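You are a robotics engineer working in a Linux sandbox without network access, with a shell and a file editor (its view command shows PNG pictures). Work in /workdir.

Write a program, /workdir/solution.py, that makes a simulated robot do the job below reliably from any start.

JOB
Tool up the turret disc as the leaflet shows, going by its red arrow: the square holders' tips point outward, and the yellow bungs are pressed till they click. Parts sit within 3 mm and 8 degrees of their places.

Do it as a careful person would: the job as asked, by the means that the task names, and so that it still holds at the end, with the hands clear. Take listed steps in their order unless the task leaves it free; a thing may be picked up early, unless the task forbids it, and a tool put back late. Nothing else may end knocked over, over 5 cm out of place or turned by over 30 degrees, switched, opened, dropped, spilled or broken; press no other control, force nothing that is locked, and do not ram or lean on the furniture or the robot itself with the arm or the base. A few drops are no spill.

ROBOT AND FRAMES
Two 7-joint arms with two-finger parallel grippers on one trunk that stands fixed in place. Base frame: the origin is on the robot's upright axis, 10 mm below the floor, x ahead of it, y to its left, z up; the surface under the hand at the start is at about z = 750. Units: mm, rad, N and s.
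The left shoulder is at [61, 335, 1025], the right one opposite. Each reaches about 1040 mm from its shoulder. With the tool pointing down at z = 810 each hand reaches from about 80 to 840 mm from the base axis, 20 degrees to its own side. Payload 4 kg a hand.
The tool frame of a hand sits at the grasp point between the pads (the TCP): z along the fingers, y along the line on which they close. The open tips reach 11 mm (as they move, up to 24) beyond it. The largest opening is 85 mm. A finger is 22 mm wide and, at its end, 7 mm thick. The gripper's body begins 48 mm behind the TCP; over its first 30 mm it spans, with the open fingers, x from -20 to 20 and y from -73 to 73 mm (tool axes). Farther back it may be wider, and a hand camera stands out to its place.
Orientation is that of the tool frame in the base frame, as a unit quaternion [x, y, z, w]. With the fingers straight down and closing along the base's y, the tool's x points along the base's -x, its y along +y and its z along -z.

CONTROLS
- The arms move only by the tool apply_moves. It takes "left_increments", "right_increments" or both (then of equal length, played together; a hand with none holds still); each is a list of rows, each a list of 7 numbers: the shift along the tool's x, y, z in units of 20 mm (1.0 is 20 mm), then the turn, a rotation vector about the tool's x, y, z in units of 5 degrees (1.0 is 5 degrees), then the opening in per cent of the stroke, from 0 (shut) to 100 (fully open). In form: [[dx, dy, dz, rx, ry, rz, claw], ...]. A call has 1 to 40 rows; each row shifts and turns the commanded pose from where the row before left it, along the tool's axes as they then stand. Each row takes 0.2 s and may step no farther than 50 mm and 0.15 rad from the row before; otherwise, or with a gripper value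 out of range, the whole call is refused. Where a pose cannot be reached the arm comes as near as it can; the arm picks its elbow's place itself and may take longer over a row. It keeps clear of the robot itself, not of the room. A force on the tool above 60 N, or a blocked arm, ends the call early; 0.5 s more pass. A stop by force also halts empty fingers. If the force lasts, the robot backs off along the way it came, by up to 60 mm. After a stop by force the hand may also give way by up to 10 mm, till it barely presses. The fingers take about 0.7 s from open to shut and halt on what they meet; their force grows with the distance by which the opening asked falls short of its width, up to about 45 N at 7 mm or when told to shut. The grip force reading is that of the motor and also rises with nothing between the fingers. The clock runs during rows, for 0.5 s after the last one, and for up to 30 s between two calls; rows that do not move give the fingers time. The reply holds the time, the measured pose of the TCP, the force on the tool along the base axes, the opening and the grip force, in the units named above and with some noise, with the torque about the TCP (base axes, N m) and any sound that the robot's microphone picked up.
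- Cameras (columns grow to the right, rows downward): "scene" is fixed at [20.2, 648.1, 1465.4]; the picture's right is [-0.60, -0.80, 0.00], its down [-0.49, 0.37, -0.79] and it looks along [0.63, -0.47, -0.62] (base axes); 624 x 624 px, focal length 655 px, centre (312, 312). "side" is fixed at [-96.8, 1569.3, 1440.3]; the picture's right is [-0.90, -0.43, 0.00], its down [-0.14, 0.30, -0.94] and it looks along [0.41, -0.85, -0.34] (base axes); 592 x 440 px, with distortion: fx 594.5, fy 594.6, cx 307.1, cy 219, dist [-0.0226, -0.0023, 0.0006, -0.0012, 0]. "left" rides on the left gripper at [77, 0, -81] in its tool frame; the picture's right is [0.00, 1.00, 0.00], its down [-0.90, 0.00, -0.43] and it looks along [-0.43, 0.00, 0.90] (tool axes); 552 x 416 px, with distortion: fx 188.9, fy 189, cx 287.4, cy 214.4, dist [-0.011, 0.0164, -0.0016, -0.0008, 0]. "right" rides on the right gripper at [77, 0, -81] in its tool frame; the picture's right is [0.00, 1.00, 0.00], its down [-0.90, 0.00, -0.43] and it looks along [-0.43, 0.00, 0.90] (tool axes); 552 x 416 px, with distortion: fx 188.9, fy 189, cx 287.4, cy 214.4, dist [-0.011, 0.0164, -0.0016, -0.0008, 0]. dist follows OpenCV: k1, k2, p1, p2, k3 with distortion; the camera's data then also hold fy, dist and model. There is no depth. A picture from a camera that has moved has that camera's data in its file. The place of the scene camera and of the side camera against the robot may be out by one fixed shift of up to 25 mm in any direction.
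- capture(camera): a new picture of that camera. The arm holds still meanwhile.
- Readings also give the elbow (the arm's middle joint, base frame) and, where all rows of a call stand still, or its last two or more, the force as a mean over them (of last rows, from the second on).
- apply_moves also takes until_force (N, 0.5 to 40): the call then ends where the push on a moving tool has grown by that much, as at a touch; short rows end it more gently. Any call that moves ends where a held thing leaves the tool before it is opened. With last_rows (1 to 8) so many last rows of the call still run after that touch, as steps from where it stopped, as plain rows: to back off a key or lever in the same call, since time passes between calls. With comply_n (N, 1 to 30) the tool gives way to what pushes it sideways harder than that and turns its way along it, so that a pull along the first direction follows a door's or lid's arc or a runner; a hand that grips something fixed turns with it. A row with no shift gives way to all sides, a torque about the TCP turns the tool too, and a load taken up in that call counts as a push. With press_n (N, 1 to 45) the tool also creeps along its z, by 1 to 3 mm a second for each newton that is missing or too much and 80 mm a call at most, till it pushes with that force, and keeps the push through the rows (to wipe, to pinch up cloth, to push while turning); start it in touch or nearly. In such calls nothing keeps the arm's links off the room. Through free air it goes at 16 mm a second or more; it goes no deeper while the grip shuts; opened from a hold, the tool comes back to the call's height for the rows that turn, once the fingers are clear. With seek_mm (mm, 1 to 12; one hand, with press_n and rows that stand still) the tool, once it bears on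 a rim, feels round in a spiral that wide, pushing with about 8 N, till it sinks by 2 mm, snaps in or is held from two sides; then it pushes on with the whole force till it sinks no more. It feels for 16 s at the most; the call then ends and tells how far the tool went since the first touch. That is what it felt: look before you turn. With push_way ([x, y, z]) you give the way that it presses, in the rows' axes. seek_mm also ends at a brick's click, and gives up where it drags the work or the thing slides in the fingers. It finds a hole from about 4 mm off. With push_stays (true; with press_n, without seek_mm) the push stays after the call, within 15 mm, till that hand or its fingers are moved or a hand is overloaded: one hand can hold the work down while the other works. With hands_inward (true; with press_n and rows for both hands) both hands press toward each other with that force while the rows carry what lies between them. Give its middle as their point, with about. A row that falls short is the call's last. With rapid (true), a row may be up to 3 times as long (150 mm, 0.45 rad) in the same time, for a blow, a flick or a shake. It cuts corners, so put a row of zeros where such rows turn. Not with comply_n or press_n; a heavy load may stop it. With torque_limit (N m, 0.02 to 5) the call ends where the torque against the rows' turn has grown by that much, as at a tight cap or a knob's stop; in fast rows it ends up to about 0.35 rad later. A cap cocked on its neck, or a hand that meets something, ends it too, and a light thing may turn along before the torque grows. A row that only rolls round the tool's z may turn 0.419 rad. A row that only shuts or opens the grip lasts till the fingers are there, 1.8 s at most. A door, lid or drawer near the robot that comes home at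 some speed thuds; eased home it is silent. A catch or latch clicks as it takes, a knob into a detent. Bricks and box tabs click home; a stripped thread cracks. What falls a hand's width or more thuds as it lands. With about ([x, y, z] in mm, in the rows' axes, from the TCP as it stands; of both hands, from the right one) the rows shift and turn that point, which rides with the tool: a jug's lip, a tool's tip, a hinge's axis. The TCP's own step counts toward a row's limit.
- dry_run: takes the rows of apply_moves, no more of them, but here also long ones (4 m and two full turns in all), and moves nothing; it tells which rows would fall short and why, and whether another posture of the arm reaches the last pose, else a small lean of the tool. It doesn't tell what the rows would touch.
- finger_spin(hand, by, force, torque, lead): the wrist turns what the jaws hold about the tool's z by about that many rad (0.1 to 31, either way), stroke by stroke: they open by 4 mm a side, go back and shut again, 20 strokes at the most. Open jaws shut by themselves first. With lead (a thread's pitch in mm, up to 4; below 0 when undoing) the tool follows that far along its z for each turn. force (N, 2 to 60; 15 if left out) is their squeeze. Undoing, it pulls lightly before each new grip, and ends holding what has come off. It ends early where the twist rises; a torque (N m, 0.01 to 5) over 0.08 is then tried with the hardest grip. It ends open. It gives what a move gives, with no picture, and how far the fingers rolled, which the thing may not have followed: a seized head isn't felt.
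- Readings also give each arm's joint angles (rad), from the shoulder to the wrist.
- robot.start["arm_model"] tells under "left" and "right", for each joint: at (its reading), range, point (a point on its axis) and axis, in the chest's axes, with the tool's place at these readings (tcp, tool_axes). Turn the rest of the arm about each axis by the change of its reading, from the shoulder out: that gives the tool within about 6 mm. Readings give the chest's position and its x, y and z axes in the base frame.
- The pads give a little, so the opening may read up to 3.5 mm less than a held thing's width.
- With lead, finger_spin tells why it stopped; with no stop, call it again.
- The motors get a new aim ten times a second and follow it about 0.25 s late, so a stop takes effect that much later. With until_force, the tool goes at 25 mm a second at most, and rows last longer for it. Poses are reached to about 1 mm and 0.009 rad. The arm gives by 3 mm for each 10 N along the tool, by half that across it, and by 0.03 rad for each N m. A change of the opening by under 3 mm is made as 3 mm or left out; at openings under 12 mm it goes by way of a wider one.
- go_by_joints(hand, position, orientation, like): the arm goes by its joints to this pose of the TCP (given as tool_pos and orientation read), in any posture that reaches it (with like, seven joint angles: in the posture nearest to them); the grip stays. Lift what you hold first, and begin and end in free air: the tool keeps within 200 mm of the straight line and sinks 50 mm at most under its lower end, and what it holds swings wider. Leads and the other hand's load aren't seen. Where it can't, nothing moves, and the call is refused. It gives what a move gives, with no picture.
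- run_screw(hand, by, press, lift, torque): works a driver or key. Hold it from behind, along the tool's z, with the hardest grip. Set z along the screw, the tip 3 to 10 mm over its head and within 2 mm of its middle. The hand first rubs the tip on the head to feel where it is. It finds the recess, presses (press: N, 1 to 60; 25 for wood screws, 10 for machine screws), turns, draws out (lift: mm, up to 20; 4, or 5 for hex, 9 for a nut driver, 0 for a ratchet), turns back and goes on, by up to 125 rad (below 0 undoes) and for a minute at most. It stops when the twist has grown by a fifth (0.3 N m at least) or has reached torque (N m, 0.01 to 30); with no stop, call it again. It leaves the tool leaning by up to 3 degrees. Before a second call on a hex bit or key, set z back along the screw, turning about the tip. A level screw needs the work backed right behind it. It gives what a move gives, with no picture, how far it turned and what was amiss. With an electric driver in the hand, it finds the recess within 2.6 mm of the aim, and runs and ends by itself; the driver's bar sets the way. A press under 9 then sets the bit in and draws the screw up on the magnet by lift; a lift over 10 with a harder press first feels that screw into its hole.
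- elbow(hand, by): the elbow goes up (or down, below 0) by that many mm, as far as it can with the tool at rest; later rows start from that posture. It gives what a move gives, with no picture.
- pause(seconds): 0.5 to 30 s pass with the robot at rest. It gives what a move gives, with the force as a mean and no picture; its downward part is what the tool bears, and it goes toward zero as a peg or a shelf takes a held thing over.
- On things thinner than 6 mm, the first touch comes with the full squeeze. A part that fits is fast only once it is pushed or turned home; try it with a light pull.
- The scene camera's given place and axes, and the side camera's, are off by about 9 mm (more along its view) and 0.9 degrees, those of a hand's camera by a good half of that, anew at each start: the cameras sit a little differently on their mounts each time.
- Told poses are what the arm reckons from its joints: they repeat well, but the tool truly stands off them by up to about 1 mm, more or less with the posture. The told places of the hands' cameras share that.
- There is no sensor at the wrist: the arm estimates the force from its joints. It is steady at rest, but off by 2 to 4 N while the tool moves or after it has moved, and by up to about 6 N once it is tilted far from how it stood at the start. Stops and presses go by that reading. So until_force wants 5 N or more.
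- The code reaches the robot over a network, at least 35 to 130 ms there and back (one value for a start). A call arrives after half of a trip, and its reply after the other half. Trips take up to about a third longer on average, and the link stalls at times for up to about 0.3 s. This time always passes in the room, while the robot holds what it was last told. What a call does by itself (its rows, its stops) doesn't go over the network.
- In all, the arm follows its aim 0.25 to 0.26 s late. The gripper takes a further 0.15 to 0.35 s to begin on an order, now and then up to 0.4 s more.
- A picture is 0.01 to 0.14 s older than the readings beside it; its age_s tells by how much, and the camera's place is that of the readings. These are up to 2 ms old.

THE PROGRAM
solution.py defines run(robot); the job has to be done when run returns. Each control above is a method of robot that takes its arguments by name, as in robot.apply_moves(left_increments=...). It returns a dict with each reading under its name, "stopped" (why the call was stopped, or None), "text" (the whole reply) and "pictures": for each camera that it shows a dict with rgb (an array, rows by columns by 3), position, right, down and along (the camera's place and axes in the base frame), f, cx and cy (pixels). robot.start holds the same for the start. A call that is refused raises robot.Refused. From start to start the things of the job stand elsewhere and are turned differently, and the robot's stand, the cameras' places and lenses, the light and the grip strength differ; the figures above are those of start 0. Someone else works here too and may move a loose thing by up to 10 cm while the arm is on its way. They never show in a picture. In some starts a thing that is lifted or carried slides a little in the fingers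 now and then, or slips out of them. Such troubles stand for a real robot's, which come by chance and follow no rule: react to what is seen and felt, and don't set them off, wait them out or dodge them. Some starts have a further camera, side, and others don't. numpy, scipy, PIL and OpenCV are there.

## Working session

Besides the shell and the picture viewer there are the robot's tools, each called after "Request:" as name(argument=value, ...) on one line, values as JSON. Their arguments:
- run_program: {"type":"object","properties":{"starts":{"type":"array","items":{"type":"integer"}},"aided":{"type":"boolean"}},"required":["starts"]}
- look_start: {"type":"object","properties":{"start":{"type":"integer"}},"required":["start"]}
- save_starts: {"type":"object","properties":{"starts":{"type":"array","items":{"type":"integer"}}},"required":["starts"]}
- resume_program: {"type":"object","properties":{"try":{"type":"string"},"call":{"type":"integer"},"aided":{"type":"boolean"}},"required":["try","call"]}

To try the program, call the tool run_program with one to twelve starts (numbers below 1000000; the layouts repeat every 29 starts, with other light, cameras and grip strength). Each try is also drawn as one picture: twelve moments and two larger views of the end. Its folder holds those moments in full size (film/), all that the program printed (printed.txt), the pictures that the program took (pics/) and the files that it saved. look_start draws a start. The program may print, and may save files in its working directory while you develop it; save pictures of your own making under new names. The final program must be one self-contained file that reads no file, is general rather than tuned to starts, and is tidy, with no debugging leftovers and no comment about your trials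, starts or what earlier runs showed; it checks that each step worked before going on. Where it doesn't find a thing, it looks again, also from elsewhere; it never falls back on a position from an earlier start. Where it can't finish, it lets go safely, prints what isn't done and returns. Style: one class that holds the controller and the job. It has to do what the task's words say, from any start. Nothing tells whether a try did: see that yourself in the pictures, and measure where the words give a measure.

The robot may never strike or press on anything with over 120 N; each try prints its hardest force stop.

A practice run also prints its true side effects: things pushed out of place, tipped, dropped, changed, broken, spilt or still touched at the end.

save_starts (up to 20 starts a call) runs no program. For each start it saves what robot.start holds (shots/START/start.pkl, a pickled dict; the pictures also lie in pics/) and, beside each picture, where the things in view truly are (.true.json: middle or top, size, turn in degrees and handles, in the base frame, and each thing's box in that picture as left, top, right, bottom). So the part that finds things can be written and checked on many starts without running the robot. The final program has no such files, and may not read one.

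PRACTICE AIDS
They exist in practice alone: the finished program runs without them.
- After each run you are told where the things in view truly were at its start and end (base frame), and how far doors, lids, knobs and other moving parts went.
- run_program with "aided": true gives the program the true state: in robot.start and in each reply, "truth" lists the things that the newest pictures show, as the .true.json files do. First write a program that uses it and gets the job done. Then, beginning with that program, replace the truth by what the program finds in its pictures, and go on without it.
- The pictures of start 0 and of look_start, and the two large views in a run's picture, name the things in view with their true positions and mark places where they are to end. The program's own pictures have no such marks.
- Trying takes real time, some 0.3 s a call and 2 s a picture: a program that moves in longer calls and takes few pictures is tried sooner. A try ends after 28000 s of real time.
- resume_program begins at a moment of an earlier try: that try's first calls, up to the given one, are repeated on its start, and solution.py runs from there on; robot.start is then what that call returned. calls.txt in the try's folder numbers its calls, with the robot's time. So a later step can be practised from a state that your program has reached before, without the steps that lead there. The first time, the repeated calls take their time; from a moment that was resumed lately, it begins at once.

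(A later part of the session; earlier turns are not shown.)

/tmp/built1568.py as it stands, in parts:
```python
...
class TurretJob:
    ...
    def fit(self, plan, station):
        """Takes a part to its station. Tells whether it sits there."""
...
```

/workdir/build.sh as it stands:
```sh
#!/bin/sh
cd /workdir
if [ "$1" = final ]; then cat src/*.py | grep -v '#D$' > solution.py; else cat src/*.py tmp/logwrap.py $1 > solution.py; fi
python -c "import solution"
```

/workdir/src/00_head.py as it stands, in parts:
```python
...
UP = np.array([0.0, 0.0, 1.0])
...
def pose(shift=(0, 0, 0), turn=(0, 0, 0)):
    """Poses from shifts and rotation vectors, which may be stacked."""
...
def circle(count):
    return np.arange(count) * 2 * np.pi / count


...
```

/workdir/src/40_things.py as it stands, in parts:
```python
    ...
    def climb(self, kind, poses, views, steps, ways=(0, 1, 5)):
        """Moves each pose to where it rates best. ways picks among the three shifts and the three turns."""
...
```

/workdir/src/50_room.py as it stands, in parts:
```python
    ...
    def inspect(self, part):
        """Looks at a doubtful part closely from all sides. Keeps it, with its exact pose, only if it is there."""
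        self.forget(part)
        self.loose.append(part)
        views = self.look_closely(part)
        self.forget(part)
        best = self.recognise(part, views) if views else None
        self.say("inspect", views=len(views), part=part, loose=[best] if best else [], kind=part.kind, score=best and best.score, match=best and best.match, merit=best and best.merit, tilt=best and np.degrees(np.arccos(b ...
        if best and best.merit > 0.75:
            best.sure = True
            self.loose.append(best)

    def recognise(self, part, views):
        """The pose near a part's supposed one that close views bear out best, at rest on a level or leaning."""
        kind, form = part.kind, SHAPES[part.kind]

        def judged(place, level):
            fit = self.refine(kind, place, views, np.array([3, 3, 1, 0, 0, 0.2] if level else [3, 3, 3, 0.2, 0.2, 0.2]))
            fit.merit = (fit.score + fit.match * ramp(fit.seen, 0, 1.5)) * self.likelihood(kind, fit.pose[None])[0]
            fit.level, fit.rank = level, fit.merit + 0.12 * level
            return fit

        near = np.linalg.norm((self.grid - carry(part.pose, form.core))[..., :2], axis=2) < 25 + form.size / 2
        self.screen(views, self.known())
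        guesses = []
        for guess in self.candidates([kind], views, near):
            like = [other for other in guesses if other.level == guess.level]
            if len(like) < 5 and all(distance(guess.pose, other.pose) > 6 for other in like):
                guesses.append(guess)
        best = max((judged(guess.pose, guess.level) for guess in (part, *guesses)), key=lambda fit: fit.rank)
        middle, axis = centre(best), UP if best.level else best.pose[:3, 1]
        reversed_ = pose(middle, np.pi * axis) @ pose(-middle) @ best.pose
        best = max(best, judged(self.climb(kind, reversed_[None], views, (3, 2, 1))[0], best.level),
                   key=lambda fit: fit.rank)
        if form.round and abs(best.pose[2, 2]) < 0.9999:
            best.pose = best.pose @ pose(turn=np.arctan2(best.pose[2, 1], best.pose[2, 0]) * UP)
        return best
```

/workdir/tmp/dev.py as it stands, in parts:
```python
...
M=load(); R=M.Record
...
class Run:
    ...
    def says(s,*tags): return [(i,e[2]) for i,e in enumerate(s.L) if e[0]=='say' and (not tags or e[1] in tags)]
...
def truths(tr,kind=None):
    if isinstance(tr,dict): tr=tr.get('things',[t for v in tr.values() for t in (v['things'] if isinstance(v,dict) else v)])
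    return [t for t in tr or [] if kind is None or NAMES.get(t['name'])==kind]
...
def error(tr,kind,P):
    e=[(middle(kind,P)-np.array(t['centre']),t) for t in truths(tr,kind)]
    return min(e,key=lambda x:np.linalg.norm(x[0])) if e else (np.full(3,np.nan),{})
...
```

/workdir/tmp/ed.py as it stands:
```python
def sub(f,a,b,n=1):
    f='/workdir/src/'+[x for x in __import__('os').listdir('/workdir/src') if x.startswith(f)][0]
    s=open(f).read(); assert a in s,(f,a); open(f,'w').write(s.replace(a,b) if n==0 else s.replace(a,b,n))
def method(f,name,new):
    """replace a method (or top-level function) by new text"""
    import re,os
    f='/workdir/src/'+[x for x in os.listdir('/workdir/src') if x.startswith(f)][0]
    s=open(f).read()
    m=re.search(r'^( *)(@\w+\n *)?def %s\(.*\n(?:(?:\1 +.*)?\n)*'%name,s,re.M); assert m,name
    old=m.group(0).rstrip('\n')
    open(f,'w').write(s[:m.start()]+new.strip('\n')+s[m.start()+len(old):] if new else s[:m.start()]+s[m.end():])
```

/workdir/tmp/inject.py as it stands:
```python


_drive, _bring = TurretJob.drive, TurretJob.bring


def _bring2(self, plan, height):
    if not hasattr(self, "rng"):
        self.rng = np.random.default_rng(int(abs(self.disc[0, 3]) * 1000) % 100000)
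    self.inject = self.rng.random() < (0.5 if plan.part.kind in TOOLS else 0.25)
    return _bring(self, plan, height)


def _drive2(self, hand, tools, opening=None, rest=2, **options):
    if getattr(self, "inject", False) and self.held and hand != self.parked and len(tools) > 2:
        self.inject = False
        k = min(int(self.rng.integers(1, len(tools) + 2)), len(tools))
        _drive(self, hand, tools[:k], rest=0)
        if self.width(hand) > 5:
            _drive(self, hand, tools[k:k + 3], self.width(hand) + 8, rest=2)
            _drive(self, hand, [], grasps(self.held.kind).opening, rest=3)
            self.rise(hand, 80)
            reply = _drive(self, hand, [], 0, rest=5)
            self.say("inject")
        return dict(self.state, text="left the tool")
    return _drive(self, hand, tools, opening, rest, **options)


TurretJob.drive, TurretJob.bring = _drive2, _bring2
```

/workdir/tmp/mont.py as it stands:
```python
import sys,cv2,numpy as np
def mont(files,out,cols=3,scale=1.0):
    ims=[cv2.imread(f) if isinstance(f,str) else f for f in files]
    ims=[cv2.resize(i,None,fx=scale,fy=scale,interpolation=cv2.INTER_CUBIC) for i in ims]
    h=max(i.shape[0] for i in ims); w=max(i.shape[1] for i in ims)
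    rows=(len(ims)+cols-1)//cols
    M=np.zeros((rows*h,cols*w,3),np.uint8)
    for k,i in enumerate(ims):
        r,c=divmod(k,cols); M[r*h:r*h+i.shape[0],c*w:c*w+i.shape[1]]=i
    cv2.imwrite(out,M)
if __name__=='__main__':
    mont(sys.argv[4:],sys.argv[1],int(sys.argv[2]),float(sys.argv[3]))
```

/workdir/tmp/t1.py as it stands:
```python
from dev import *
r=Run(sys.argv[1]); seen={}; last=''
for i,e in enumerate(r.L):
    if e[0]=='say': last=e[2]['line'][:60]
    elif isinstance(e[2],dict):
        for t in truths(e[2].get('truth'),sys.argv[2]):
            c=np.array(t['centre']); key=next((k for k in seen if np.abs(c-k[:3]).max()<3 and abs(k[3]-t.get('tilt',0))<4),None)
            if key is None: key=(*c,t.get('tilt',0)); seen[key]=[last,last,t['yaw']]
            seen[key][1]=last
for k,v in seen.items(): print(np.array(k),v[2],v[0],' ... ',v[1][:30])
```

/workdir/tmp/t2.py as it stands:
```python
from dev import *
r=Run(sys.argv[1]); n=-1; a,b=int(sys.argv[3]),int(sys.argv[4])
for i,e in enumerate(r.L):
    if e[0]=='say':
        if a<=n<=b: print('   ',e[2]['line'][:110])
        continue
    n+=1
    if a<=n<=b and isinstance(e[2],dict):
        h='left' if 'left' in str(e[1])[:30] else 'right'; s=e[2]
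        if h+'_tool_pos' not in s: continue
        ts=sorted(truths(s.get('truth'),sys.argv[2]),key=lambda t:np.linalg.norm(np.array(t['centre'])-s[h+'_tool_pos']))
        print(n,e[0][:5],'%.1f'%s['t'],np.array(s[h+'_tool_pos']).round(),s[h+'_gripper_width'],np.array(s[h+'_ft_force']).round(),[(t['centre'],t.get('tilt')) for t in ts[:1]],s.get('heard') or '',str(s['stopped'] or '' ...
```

```bash
cd /workdir && grep -A22 "plan.*kind=reamer" runs/023_start66/notes.txt | cut -c1-130; echo; grep -A26 "plan.*kind=drill" runs/023_start71/notes.txt | cut -c1-130; echo; grep -A8 "plan.*kind=reamer" runs/023_start73/notes.txt | cut -c1-130; echo; grep -B9 -A2 '!top' runs/023_start74/notes.txt | cut -c1-130
```

```text
plan t=842 c358 kind=reamer station=7 hand=right cost=0.38 tilts=0.0 0.0 7.5 7.5
sight t=846 c360 kind=reamer score=0.64 match=0.51 shift=0.0 0.1
grip t=850 c362 width=15.60 want=15.20
hold t=858 c365 kind=reamer score=0.18 match=0.46 shift=0.0 0.0 turn=0.000
taker t=858 c365 kind=sleeve score=0.39 match=0.57 shift=0.0 -0.0
in t=864 c367 off=1.1 0.2 17.9 clicked=False
!seek t=882 c369 kind=reamer off=1.4 0.6 16.9 clicked=False stop=
!unsure t=889 c373 kind=reamer score=0.12 match=0.43 shift=0.0 0.0 -0.1 home=False
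inspect t=916 c381 views=4 loose=1 kind=reamer score=0.35 match=0.57 merit=0.68 tilt=0.000
survey t=953 c408 views=13 fixed=5 loose=1 wanted=1
inspect t=992 c417 views=4 loose=1 kind=reamer score=0.46 match=0.53 merit=0.84 tilt=0.000
tips t=1019 c426 kind=blue holder score=0.70 match=0.59 turn=0.0 0.0 0.6
tips t=1050 c436 kind=red holder score=0.61 match=0.58 turn=0.0 0.0 -0.5
!end t=1055 c437 

plan t=676 c291 kind=drill station=2 hand=right cost=0.33 tilts=0.0 0.0 0.0 0.0
!wide t=678 c293 kind=drill old=0.49 new=0.53
sight t=678 c293 kind=drill score=0.68 match=0.53 shift=-2.5 0.3
grip t=685 c295 width=12.10 want=11.50
hold t=691 c298 kind=drill score=0.46 match=0.59 shift=0.0 0.0 turn=-0.000
taker t=691 c298 kind=sleeve score=0.62 match=0.61 shift=0.1 -0.0
in t=695 c300 off=0.7 0.4 31.1 clicked=False
!seek t=703 c302 kind=drill off=-2.7 -1.5 -5.1 clicked=False stop=): it sank and be
seated t=707 c305 kind=drill score=0.46 match=0.57 shift=0.0 -0.1 -0.1 home=True
plan t=707 c305 kind=countersink station=4 hand=right cost=1.05 tilts=0.0 0.0 7.5 7.5
sight t=711 c307 kind=countersink score=0.66 match=0.56 shift=-0.0 0.0
grip t=716 c309 width=22.40 want=21.80
hold t=720 c312 kind=countersink score=0.23 match=0.71 shift=0.0 0.0 turn=0.000
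taker t=720 c312 kind=sleeve score=0.60 match=0.73 shift=-0.0 0.1
in t=727 c314 off=-0.1 -0.3 -0.2 clicked=False
seated t=731 c317 kind=countersink score=0.15 match=0.40 shift=0.1 -0.1 -0.2 home=True
plan t=731 c317 kind=reamer station=7 hand=right cost=0.33 tilts=0.0 0.0 0.0 0.0
sight t=734 c319 kind=reamer score=0.55 match=0.53 shift=0.0 0.0
grip t=740 c321 width=15.60 want=15.20
hold t=747 c324 kind=reamer score=0.12 match=0.57 shift=-0.1 -0.0 turn=0.001
taker t=747 c324 kind=sleeve score=0.60 match=0.71 shift=0.0 0.0
in t=751 c326 off=1.0 -0.5 35.6 clicked=False
!seek t=755 c327 kind=reamer off=-0.2 -0.2 -0.1 clicked=False stop=): it sank and be
seated t=759 c330 kind=reamer score=0.069 match=0.69 shift=0.0 0.0 -0.2 home=True
tips t=780 c338 kind=blue holder score=0.75 match=0.63 turn=0.0 0.0 0.1
tips t=810 c347 kind=red holder score=0.66 match=0.66 turn=0.0 0.0 0.1
!end t=815 c348 

plan t=470 c211 kind=reamer station=7 hand=right cost=0.33 tilts=0.0 0.0 0.0 0.0
sight t=473 c213 kind=reamer score=0.59 match=0.51 shift=-0.1 -0.0
grip t=479 c215 width=15.60 want=15.20
hold t=486 c218 kind=reamer score=0.16 match=0.51 shift=-0.1 -0.1 turn=0.001
taker t=486 c218 kind=sleeve score=0.72 match=0.57 shift=-0.0 0.0
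in t=490 c220 off=0.9 -1.2 35.3 clicked=False
!seek t=510 c221 kind=reamer off=-0.7 0.5 -0.8 clicked=False stop=
seated t=515 c224 kind=reamer score=0.22 match=0.38 shift=-0.0 -0.1 -0.1 home=True
tips t=538 c232 kind=blue holder score=0.61 match=0.54 turn=0.0 0.0 -0.7

seated t=217 c93 kind=bung score=0.84 match=0.59 shift=0.0 -0.1 -0.1 home=True
plan t=217 c93 kind=bung station=8 hand=left cost=0.79 tilts=0.0 0.0 7.5 7.5
sight t=222 c95 kind=bung score=0.85 match=0.81 shift=0.7 -0.1
grip t=226 c97 width=16.00 want=15.60
hold t=232 c100 kind=bung score=0.33 match=0.32 shift=-0.1 -0.1 turn=-0.000
taker t=232 c100 kind=station score=0.66 match=0.67 shift=0.0 0.2
in t=237 c102 off=0.2 -0.9 6.3 clicked=False
seated t=248 c108 kind=bung score=0.82 match=0.15 shift=0.0 -0.1 -0.3 home=True
inspect t=276 c117 views=4 loose=1 kind=bung score=0.79 match=0.67 merit=1.46 tilt=0.000
!top t=299 c124 kind=bung off=-1.0 0.1 0.2 clicked=False
plan t=301 c125 kind=blue holder station=None hand=left cost=1.85 tilts=0.0 0.0 0.0 0.0
sight t=304 c127 kind=blue holder score=0.71 match=0.72 shift=-0.1 -0.0
```

```bash
cd /workdir && cat > tmp/s4.py <<'E'
from dev import *
rows=[]
for name in sys.argv[1:]:
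  for d in sorted(glob.glob('/workdir/runs/'+name)):
    if not os.path.exists(d+'/log.pkl'): continue
    r=Run(d)
    for i,kw in r.says('inspect'):
        if not kw['loose'] or 'merit' not in kw: continue
        b=kw['loose'][0]
        tr=[t for c in [c for c in r.caps if c<i][-4:] for t in truths(r.L[c][2].get('truth'))]
        e,t=error(tr,b.kind,b.pose); good=np.linalg.norm(e)<6
        rows.append((b.merit,good,getattr(b,'level',None),b.kind,r.name,kw['tilt'],np.linalg.norm(e)))
print(len(rows))
for row in sorted(rows,key=lambda r:r[0]):
    if (row[1] and row[0]<0.95) or (not row[1] and row[0]>0.5 and row[5]<179): print('%.2f %s level=%s %s %s tilt %.0f err %.0f'%row)
E
python tmp/s4.py '01[89]_*' '02*'
```

```text
231
0.52 False level=True bung 021_start53 tilt 62 err 15
0.53 False level=False reamer 021_start41 tilt 51 err 1128
0.53 False level=False reamer 021_start41 tilt 8 err 1118
0.54 False level=False reamer 021_start49 tilt 50 err 911
0.58 False level=False reamer 021_start49 tilt 23 err 925
0.64 True level=True round holder 019_start22 tilt 0 err 1
0.68 True level=True reamer 023_start66 tilt 0 err 1
0.77 True level=False round holder 019_start8 tilt 74 err 3
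0.79 True level=False round holder 022_start63 tilt 89 err 1
0.82 True level=True round holder 019_start22 tilt 90 err 1
0.83 True level=False round holder 022_start58 tilt 81 err 1
0.84 True level=True reamer 023_start66 tilt 0 err 1
0.85 True level=True red holder 023_start75 tilt 0 err 1
0.85 True level=True round holder 019_start22 tilt 90 err 2
0.87 True level=True reamer 022_start65 tilt 0 err 1
0.87 True level=False round holder 022_start58 tilt 73 err 1
0.89 False level=True blue holder 022_start60 tilt 90 err 16
0.90 True level=True bung 019_start21 tilt 0 err 2
0.91 True level=True round holder 022_start67 tilt 90 err 1
0.91 True level=True round holder 019_start22 tilt 90 err 1
0.93 True level=True reamer 022_start59 tilt 0 err 1
```

```bash
cd /workdir && grep -n "blue\|survey" runs/022_start60/notes.txt | cut -c1-140; python tmp/t1.py 022_start60 "blue holder" | cut -c1-140 | head -4; cat tmp/v3.py; grep -n "inspect" runs/022_start60/notes.txt | cut -c1-60
```

```text
2:survey t=85 c45 views=13 fixed=5 loose=14 wanted=14
24:plan t=195 c90 kind=blue holder station=5 hand=right cost=1.11 tilts=0.0 0.0 22.5 22.5
25:sight t=200 c92 kind=blue holder score=-0.014 match=0.059 shift=0.0 0.2
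26:inspect t=224 c100 views=4 loose=1 kind=blue holder score=0.44 match=0.45 merit=0.89 tilt=90.00
27:plan t=224 c100 kind=blue holder station=None hand=right cost=7.88 tilts=90.0 0.0 30.0 60.0
28:sight t=233 c102 kind=blue holder score=0.41 match=0.49 shift=-0.0 0.1
30:hold t=250 c108 kind=blue holder score=0.28 match=0.38 shift=-0.4 0.1 turn=0.000
32:inspect t=283 c121 views=4 loose=1 kind=blue holder score=0.77 match=0.62 merit=1.39 tilt=0.000
33:plan t=283 c121 kind=blue holder station=5 hand=right cost=0.43 tilts=0.0 0.0 0.0 0.0
34:sight t=294 c124 kind=blue holder score=0.66 match=0.68 shift=0.3 0.1
36:hold t=306 c129 kind=blue holder score=0.40 match=0.50 shift=0.0 0.1 turn=0.000
39:seated t=317 c134 kind=blue holder score=0.45 match=0.61 shift=-0.0 0.2 0.4 home=True
100:survey t=572 c263 views=13 fixed=5 loose=2 wanted=1
116:tips t=686 c304 kind=blue holder score=0.68 match=0.59 turn=0.0 0.0 -0.0
[ 497. -272.  773.    0.] 169.0   ...  in t=184 c84 off=-0.1 -0.6 6.1
[ 411. -273.  774.   90.] 158.0 plan t=195 c90 kind=blue holder station=5 hand=right cost=1.  ...  sight t=233 c102 kind=blue hol
[ 412. -273.  799.   90.] 28.0 grip t=239 c104 width=36.00 want=36.00  ...  grip t=239 c104 width=36.00 wa
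[ 242. -864.  806.    0.] -149.0 grip t=239 c104 width=36.00 want=36.00  ...  grip t=239 c104 width=36.00 wa
from dev import *
# views of inspections: run, index list
ims=[]
for a in sys.argv[1:]:
    name,n=a.split(':'); r=Run(name); i,kw=r.says('inspect')[int(n)]; job=r.job(i)
    th=(kw['loose'] or [kw['part']])[0]; vs=r.views(job,i,kw['views']) if kw['views'] else []
    row=[draw(job,v,[(th.kind,th.pose)],2,middle(th.kind,th.pose),95,gamma=0.8,label=a) for v in vs]
    ims+=(row+[np.zeros((10,10,3),np.uint8)]*4)[:4]
mont(ims,'/workdir/tmp/a.png',4,1)
26:inspect t=224 c100 views=4 loose=1 kind=blue holder score
32:inspect t=283 c121 views=4 loose=1 kind=blue holder score
101:inspect t=601 c271 views=4 loose=1 kind=countersink scor
```

```bash
cd /workdir && python tmp/t2.py 022_start60 "blue holder" 88 112 | cut -c1-170; python tmp/v3.py 022_start60:0
```

```text
88 apply 192.8 [ 503. -373.  840.] 41.2 [-1. -1.  1.] [([497.0, -272.0, 773.0], 0)]  
89 apply 195.4 [ 500. -373.  886.] 41.2 [-1. -2.  2.] [([497.0, -272.0, 773.0], 0)]  
    seated t=195 c90 kind=bung score=0.83 match=0.76 shift=0.1 -0.1 -0.3 home=True
    plan t=195 c90 kind=blue holder station=5 hand=right cost=1.11 tilts=0.0 0.0 22.5 22.5
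91 apply 200.5 [ 512. -275.  846.] 47.2 [-1. -2.  2.] [([411.0, -273.0, 774.0], 90)]  
    sight t=200 c92 kind=blue holder score=-0.014 match=0.059 shift=0.0 0.2
93 apply 208.8 [ 491. -260.  861.] 0.0 [-1. -3.  2.] [([411.0, -273.0, 774.0], 90)]  
95 apply 214.8 [ 516. -263.  861.] 0.0 [-0. -2.  0.] [([411.0, -273.0, 774.0], 90)]  
97 apply 220.1 [ 507. -283.  861.] 0.0 [-1.  0. -0.] [([411.0, -273.0, 774.0], 90)]  
99 apply 223.5 [ 491. -280.  860.] 0.0 [0. 1. 1.] [([411.0, -273.0, 774.0], 90)]  
    inspect t=224 c100 views=4 loose=1 kind=blue holder score=0.44 match=0.45 merit=0.89 tilt=90.00
    plan t=224 c100 kind=blue holder station=None hand=right cost=7.88 tilts=90.0 0.0 30.0 60.0
101 apply 233.4 [ 423. -276.  826.] 46.8 [ 2. -2.  2.] [([411.0, -273.0, 774.0], 90)]  
    sight t=233 c102 kind=blue holder score=0.41 match=0.49 shift=-0.0 0.1
103 apply 237.1 [ 423. -277.  794.] 46.8 [ 1. -2.  3.] [([411.0, -273.0, 774.0], 90)]  
104 apply 239.1 [ 422. -277.  795.] 36.0 [ 2. -2.  4.] [([411.0, -273.0, 774.0], 90)]  
    grip t=239 c104 width=36.00 want=36.00
105 apply 240.7 [ 423. -277.  820.] 36.0 [-2. -1. -3.] [([412.0, -273.0, 799.0], 90)]  
106 apply 248.9 [ 224. -875.  818.] 36.0 [-1. -1. -2.] [([242.0, -864.0, 806.0], 0)]  
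107 apply 250.1 [ 220. -874.  814.] 36.0 [-1. -2. -1.] [([238.0, -864.0, 802.0], 0)]  
    hold t=250 c108 kind=blue holder score=0.28 match=0.38 shift=-0.4 0.1 turn=0.000
109 apply 252.2 [ 220. -874.  804.] 36.0 [ 0. -1. -1.] [([238.0, -864.0, 792.0], 0)]  
110 apply 255.6 [ 219. -874.  785.] 36.0 [ 0.  0. -1.] [([238.0, -863.0, 773.0], 0)]  hand): the force on the tool change
    down t=256 c110 off=-0.2 -0.4 1.3
111 apply 257.4 [ 219. -874.  785.] 47.2 [-1. -0.  2.] [([238.0, -863.0, 773.0], 0)]  
112 apply 259.8 [ 218. -874.  844.] 47.2 [-1. -1.  2.] [([238.0, -863.0, 773.0], 0)]  
```

View /workdir/tmp/a.png

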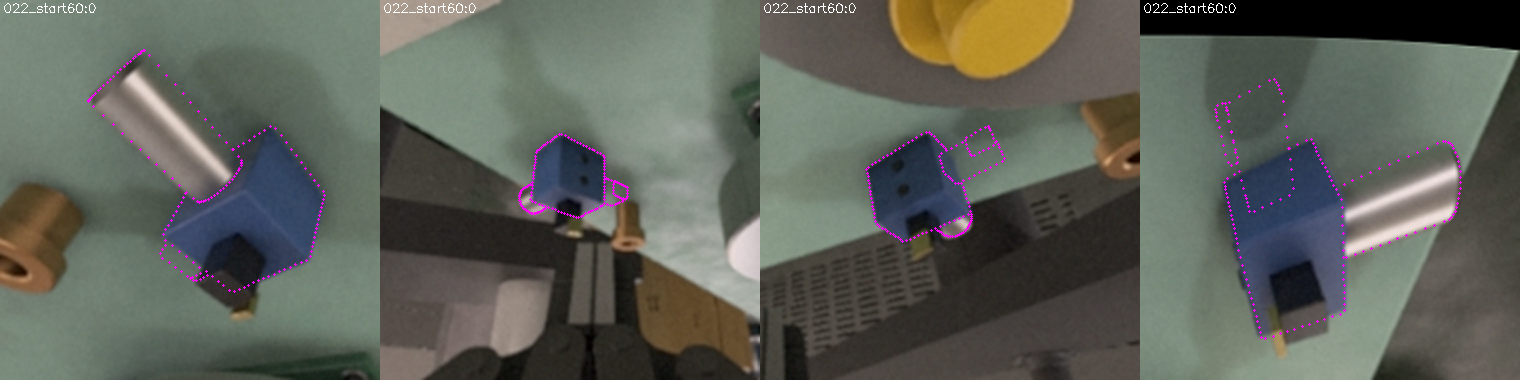

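```bash
cd /workdir/tmp && cat > e4.py <<'E'
from ed import *
sub('50','''        reversed_ = pose(middle, np.pi * axis) @ pose(-middle) @ best.pose
        best = max(best, judged(self.climb(kind, reversed_[None], views, (3, 2, 1))[0], best.level),
                   key=lambda fit: fit.rank)
''','''        mix_ups = [pose(middle, np.pi * axis) @ pose(-middle) @ best.pose]
        if not form.round:
            mix_ups += list(best.pose @ pose(turn=np.outer(circle(4)[1:], UP)))
        best = max(best, *(judged(place, best.level) for place in self.climb(kind, np.array(mix_ups), views, (3, 2, 1))),
                   key=lambda fit: fit.rank)
''')
sub('50','''        best = max(best, *(judged(place, best.level) for place in self.climb(kind, np.array(mix_ups), views, (3, 2, 1))),
                   key=lambda fit: fit.rank)
''','''        mix_ups = self.climb(kind, np.array(mix_ups), views, (3, 2, 1))
        best = max(best, *(judged(place, best.level) for place in mix_ups), key=lambda fit: fit.rank)
''')
sub('50','best.merit > 0.75','best.rank > 0.74')
E
python e4.py; cd ..; cat tmp/i1.py; time python tmp/i1.py '02[23]_*' | cut -c1-150
```

```text
# re-run recorded inspections
import os; os.environ['OMP_NUM_THREADS']=os.environ['OPENBLAS_NUM_THREADS']='1'
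from dev import *
from multiprocessing import Pool
cv2.setNumThreads(1)
def one(d):
    r=Run(d); out=[]; done=set()
    for n,(i,kw) in enumerate(r.says('inspect')):
        part=kw['part']; key=(part.kind,*(middle(part.kind,part.pose)/25).round())
        if not kw['views'] or key in done or (r.name=='017_start13' and n>34): continue
        done.add(key); job=r.job(i); vs=r.views(job,i,kw['views']); part.level=getattr(part,'level',True)
        tr=[t for v in vs for t in truths(v.truth) if t['centre'][2]>600 and all(np.linalg.norm(middle(x.kind,x.pose)-t['centre'])>6 for x in job.things() if x.sure)]
        t0=time.time(); th=job.recognise(part,vs); e,t=error(tr,th.kind,th.pose); e=np.linalg.norm(e); tilt=np.degrees(np.arccos(np.clip(th.pose[2,2],-1,1)))
        e0=np.linalg.norm(error(tr,th.kind,part.pose)[0])
        out.append(('T' if e<3.5 and abs(tilt-t.get('tilt',0))<10 else 'W' if e0<60 else 'F',th.kind,th.merit,'%s:%d %.2f+%.2f e=%.0f tilt %.0f/%s'%(r.name,n,th.score,th.match,e,tilt,t.get('tilt')),time.time()-t0))
    return out
if __name__=='__main__':
    ds=[d for a in sys.argv[1:] for d in sorted(glob.glob('/workdir/runs/'+a))]
    O=[o for x in Pool(2).map(one,ds,1) for o in x]; print('time',np.mean([o[4] for o in O]))
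    for k in sorted({o[1] for o in O}): print(k,'T',np.sort([o[2] for o in O if o[:2]==('T',k)]),'F',np.sort([o[2] for o in O if o[:2]==('F',k)])[-6:])
    for o in O:
        if o[0]=='W' or (o[0]=='T' and o[2]<0.85) or (o[0]=='F' and o[2]>0.65): print(o[0],o[1],'%.2f'%o[2],o[3])
time 2.681568091770388
blue holder T [1.24 1.26 1.28 1.36 1.39 1.39 1.43 1.49 1.59] F [0.3]
bung T [1.46 1.61 1.72 1.73] F [0.   0.   0.38]
countersink T [1.42] F []
reamer T [0.68 0.87 0.93 1.23 1.34] F []
red holder T [0.85 0.97 1.17] F []
round holder T [0.79 0.87 0.91 1.03 1.15 1.28 1.33 1.36 1.56] F [0.19 0.29 1.39]
sleeve T [1.18 1.18 1.27 1.3  1.32 1.33 1.34 1.38 1.4  1.47 1.55 1.57 1.58 1.65] F []
W round holder 0.48 022_start58:1 0.24+0.25 e=8 tilt 67/81
T round holder 0.79 022_start63:0 0.26+0.53 e=1 tilt 89/89
T reamer 0.68 023_start66:5 0.35+0.57 e=1 tilt 0/0
T red holder 0.85 023_start75:0 0.30+0.54 e=1 tilt 0/0
F round holder 1.39 023_start75:2 0.62+0.77 e=nan tilt 180/None
real	1m17.159s
user	2m19.696s
sys	0m6.173s
```

```bash
cd /workdir && cat > tmp/f1.py <<'E'
from dev import *
from collections import Counter
for name in sys.argv[1:]:
  for d in sorted(glob.glob('/workdir/runs/'+name)):
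    if not os.path.exists(d+'/log.pkl'): continue
    r=Run(d); out=[]; peak=0
    for e in r.L:
        if e[0]=='apply_moves' and isinstance(e[2],dict):
            peak=max(peak,*(np.linalg.norm(e[2][h+'_ft_force']) for h in M.HANDS))
            if 'snap' in e[2]['text']: out.append(e[1].get('press_n','u'))
    print(r.name[4:],out,round(peak),end=' | ')
E
python tmp/f1.py '02[023]_*'; tail -5 runs/023_start78/printed.txt
```

```text
start15 [30, 30, 30] 30 | start18 [30, 30, 30] 29 | start22 [38, 30, 20] 37 | start8 [20, 30, 30] 27 | start24 [20, 20, 30] 29 | start25 [30, 30, 30] 30 | start27 [30, 38, 30] 29 | start58 [30, 30, 30] 30 | start59 [30, 38, 30] 38 | start60 [30, 30, 30] 30 | start61 [30, 30, 30] 30 | start62 [30, 30, 20] 28 | start63 [30, 20, 30] 31 | start64 [30, 20, 30] 29 | start65 [20, 38, 20] 37 | start67 [30, 30, 30] 31 | start66 [30, 45, 30] 37 | start68 [30, 30, 30] 30 | start69 [30, 30, 30] 30 | start70 [30, 30, 30] 30 | start71 [38, 30, 30] 35 | start72 [30, 20, 30] 31 | start73 [30, 30, 30] 30 | start74 [30, 20, 30] 45 | start75 [30, 30, 20] 29 | start76 [30, 30, 30] 30 | start77 [30, 30, 20] 29 | start78 [20, 20, 30] 30 | !joints t=0 c0 
!end t=601 c262 
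```

```bash
cd /workdir && ./build.sh tmp/inject.py
```

```text
(no output)
```

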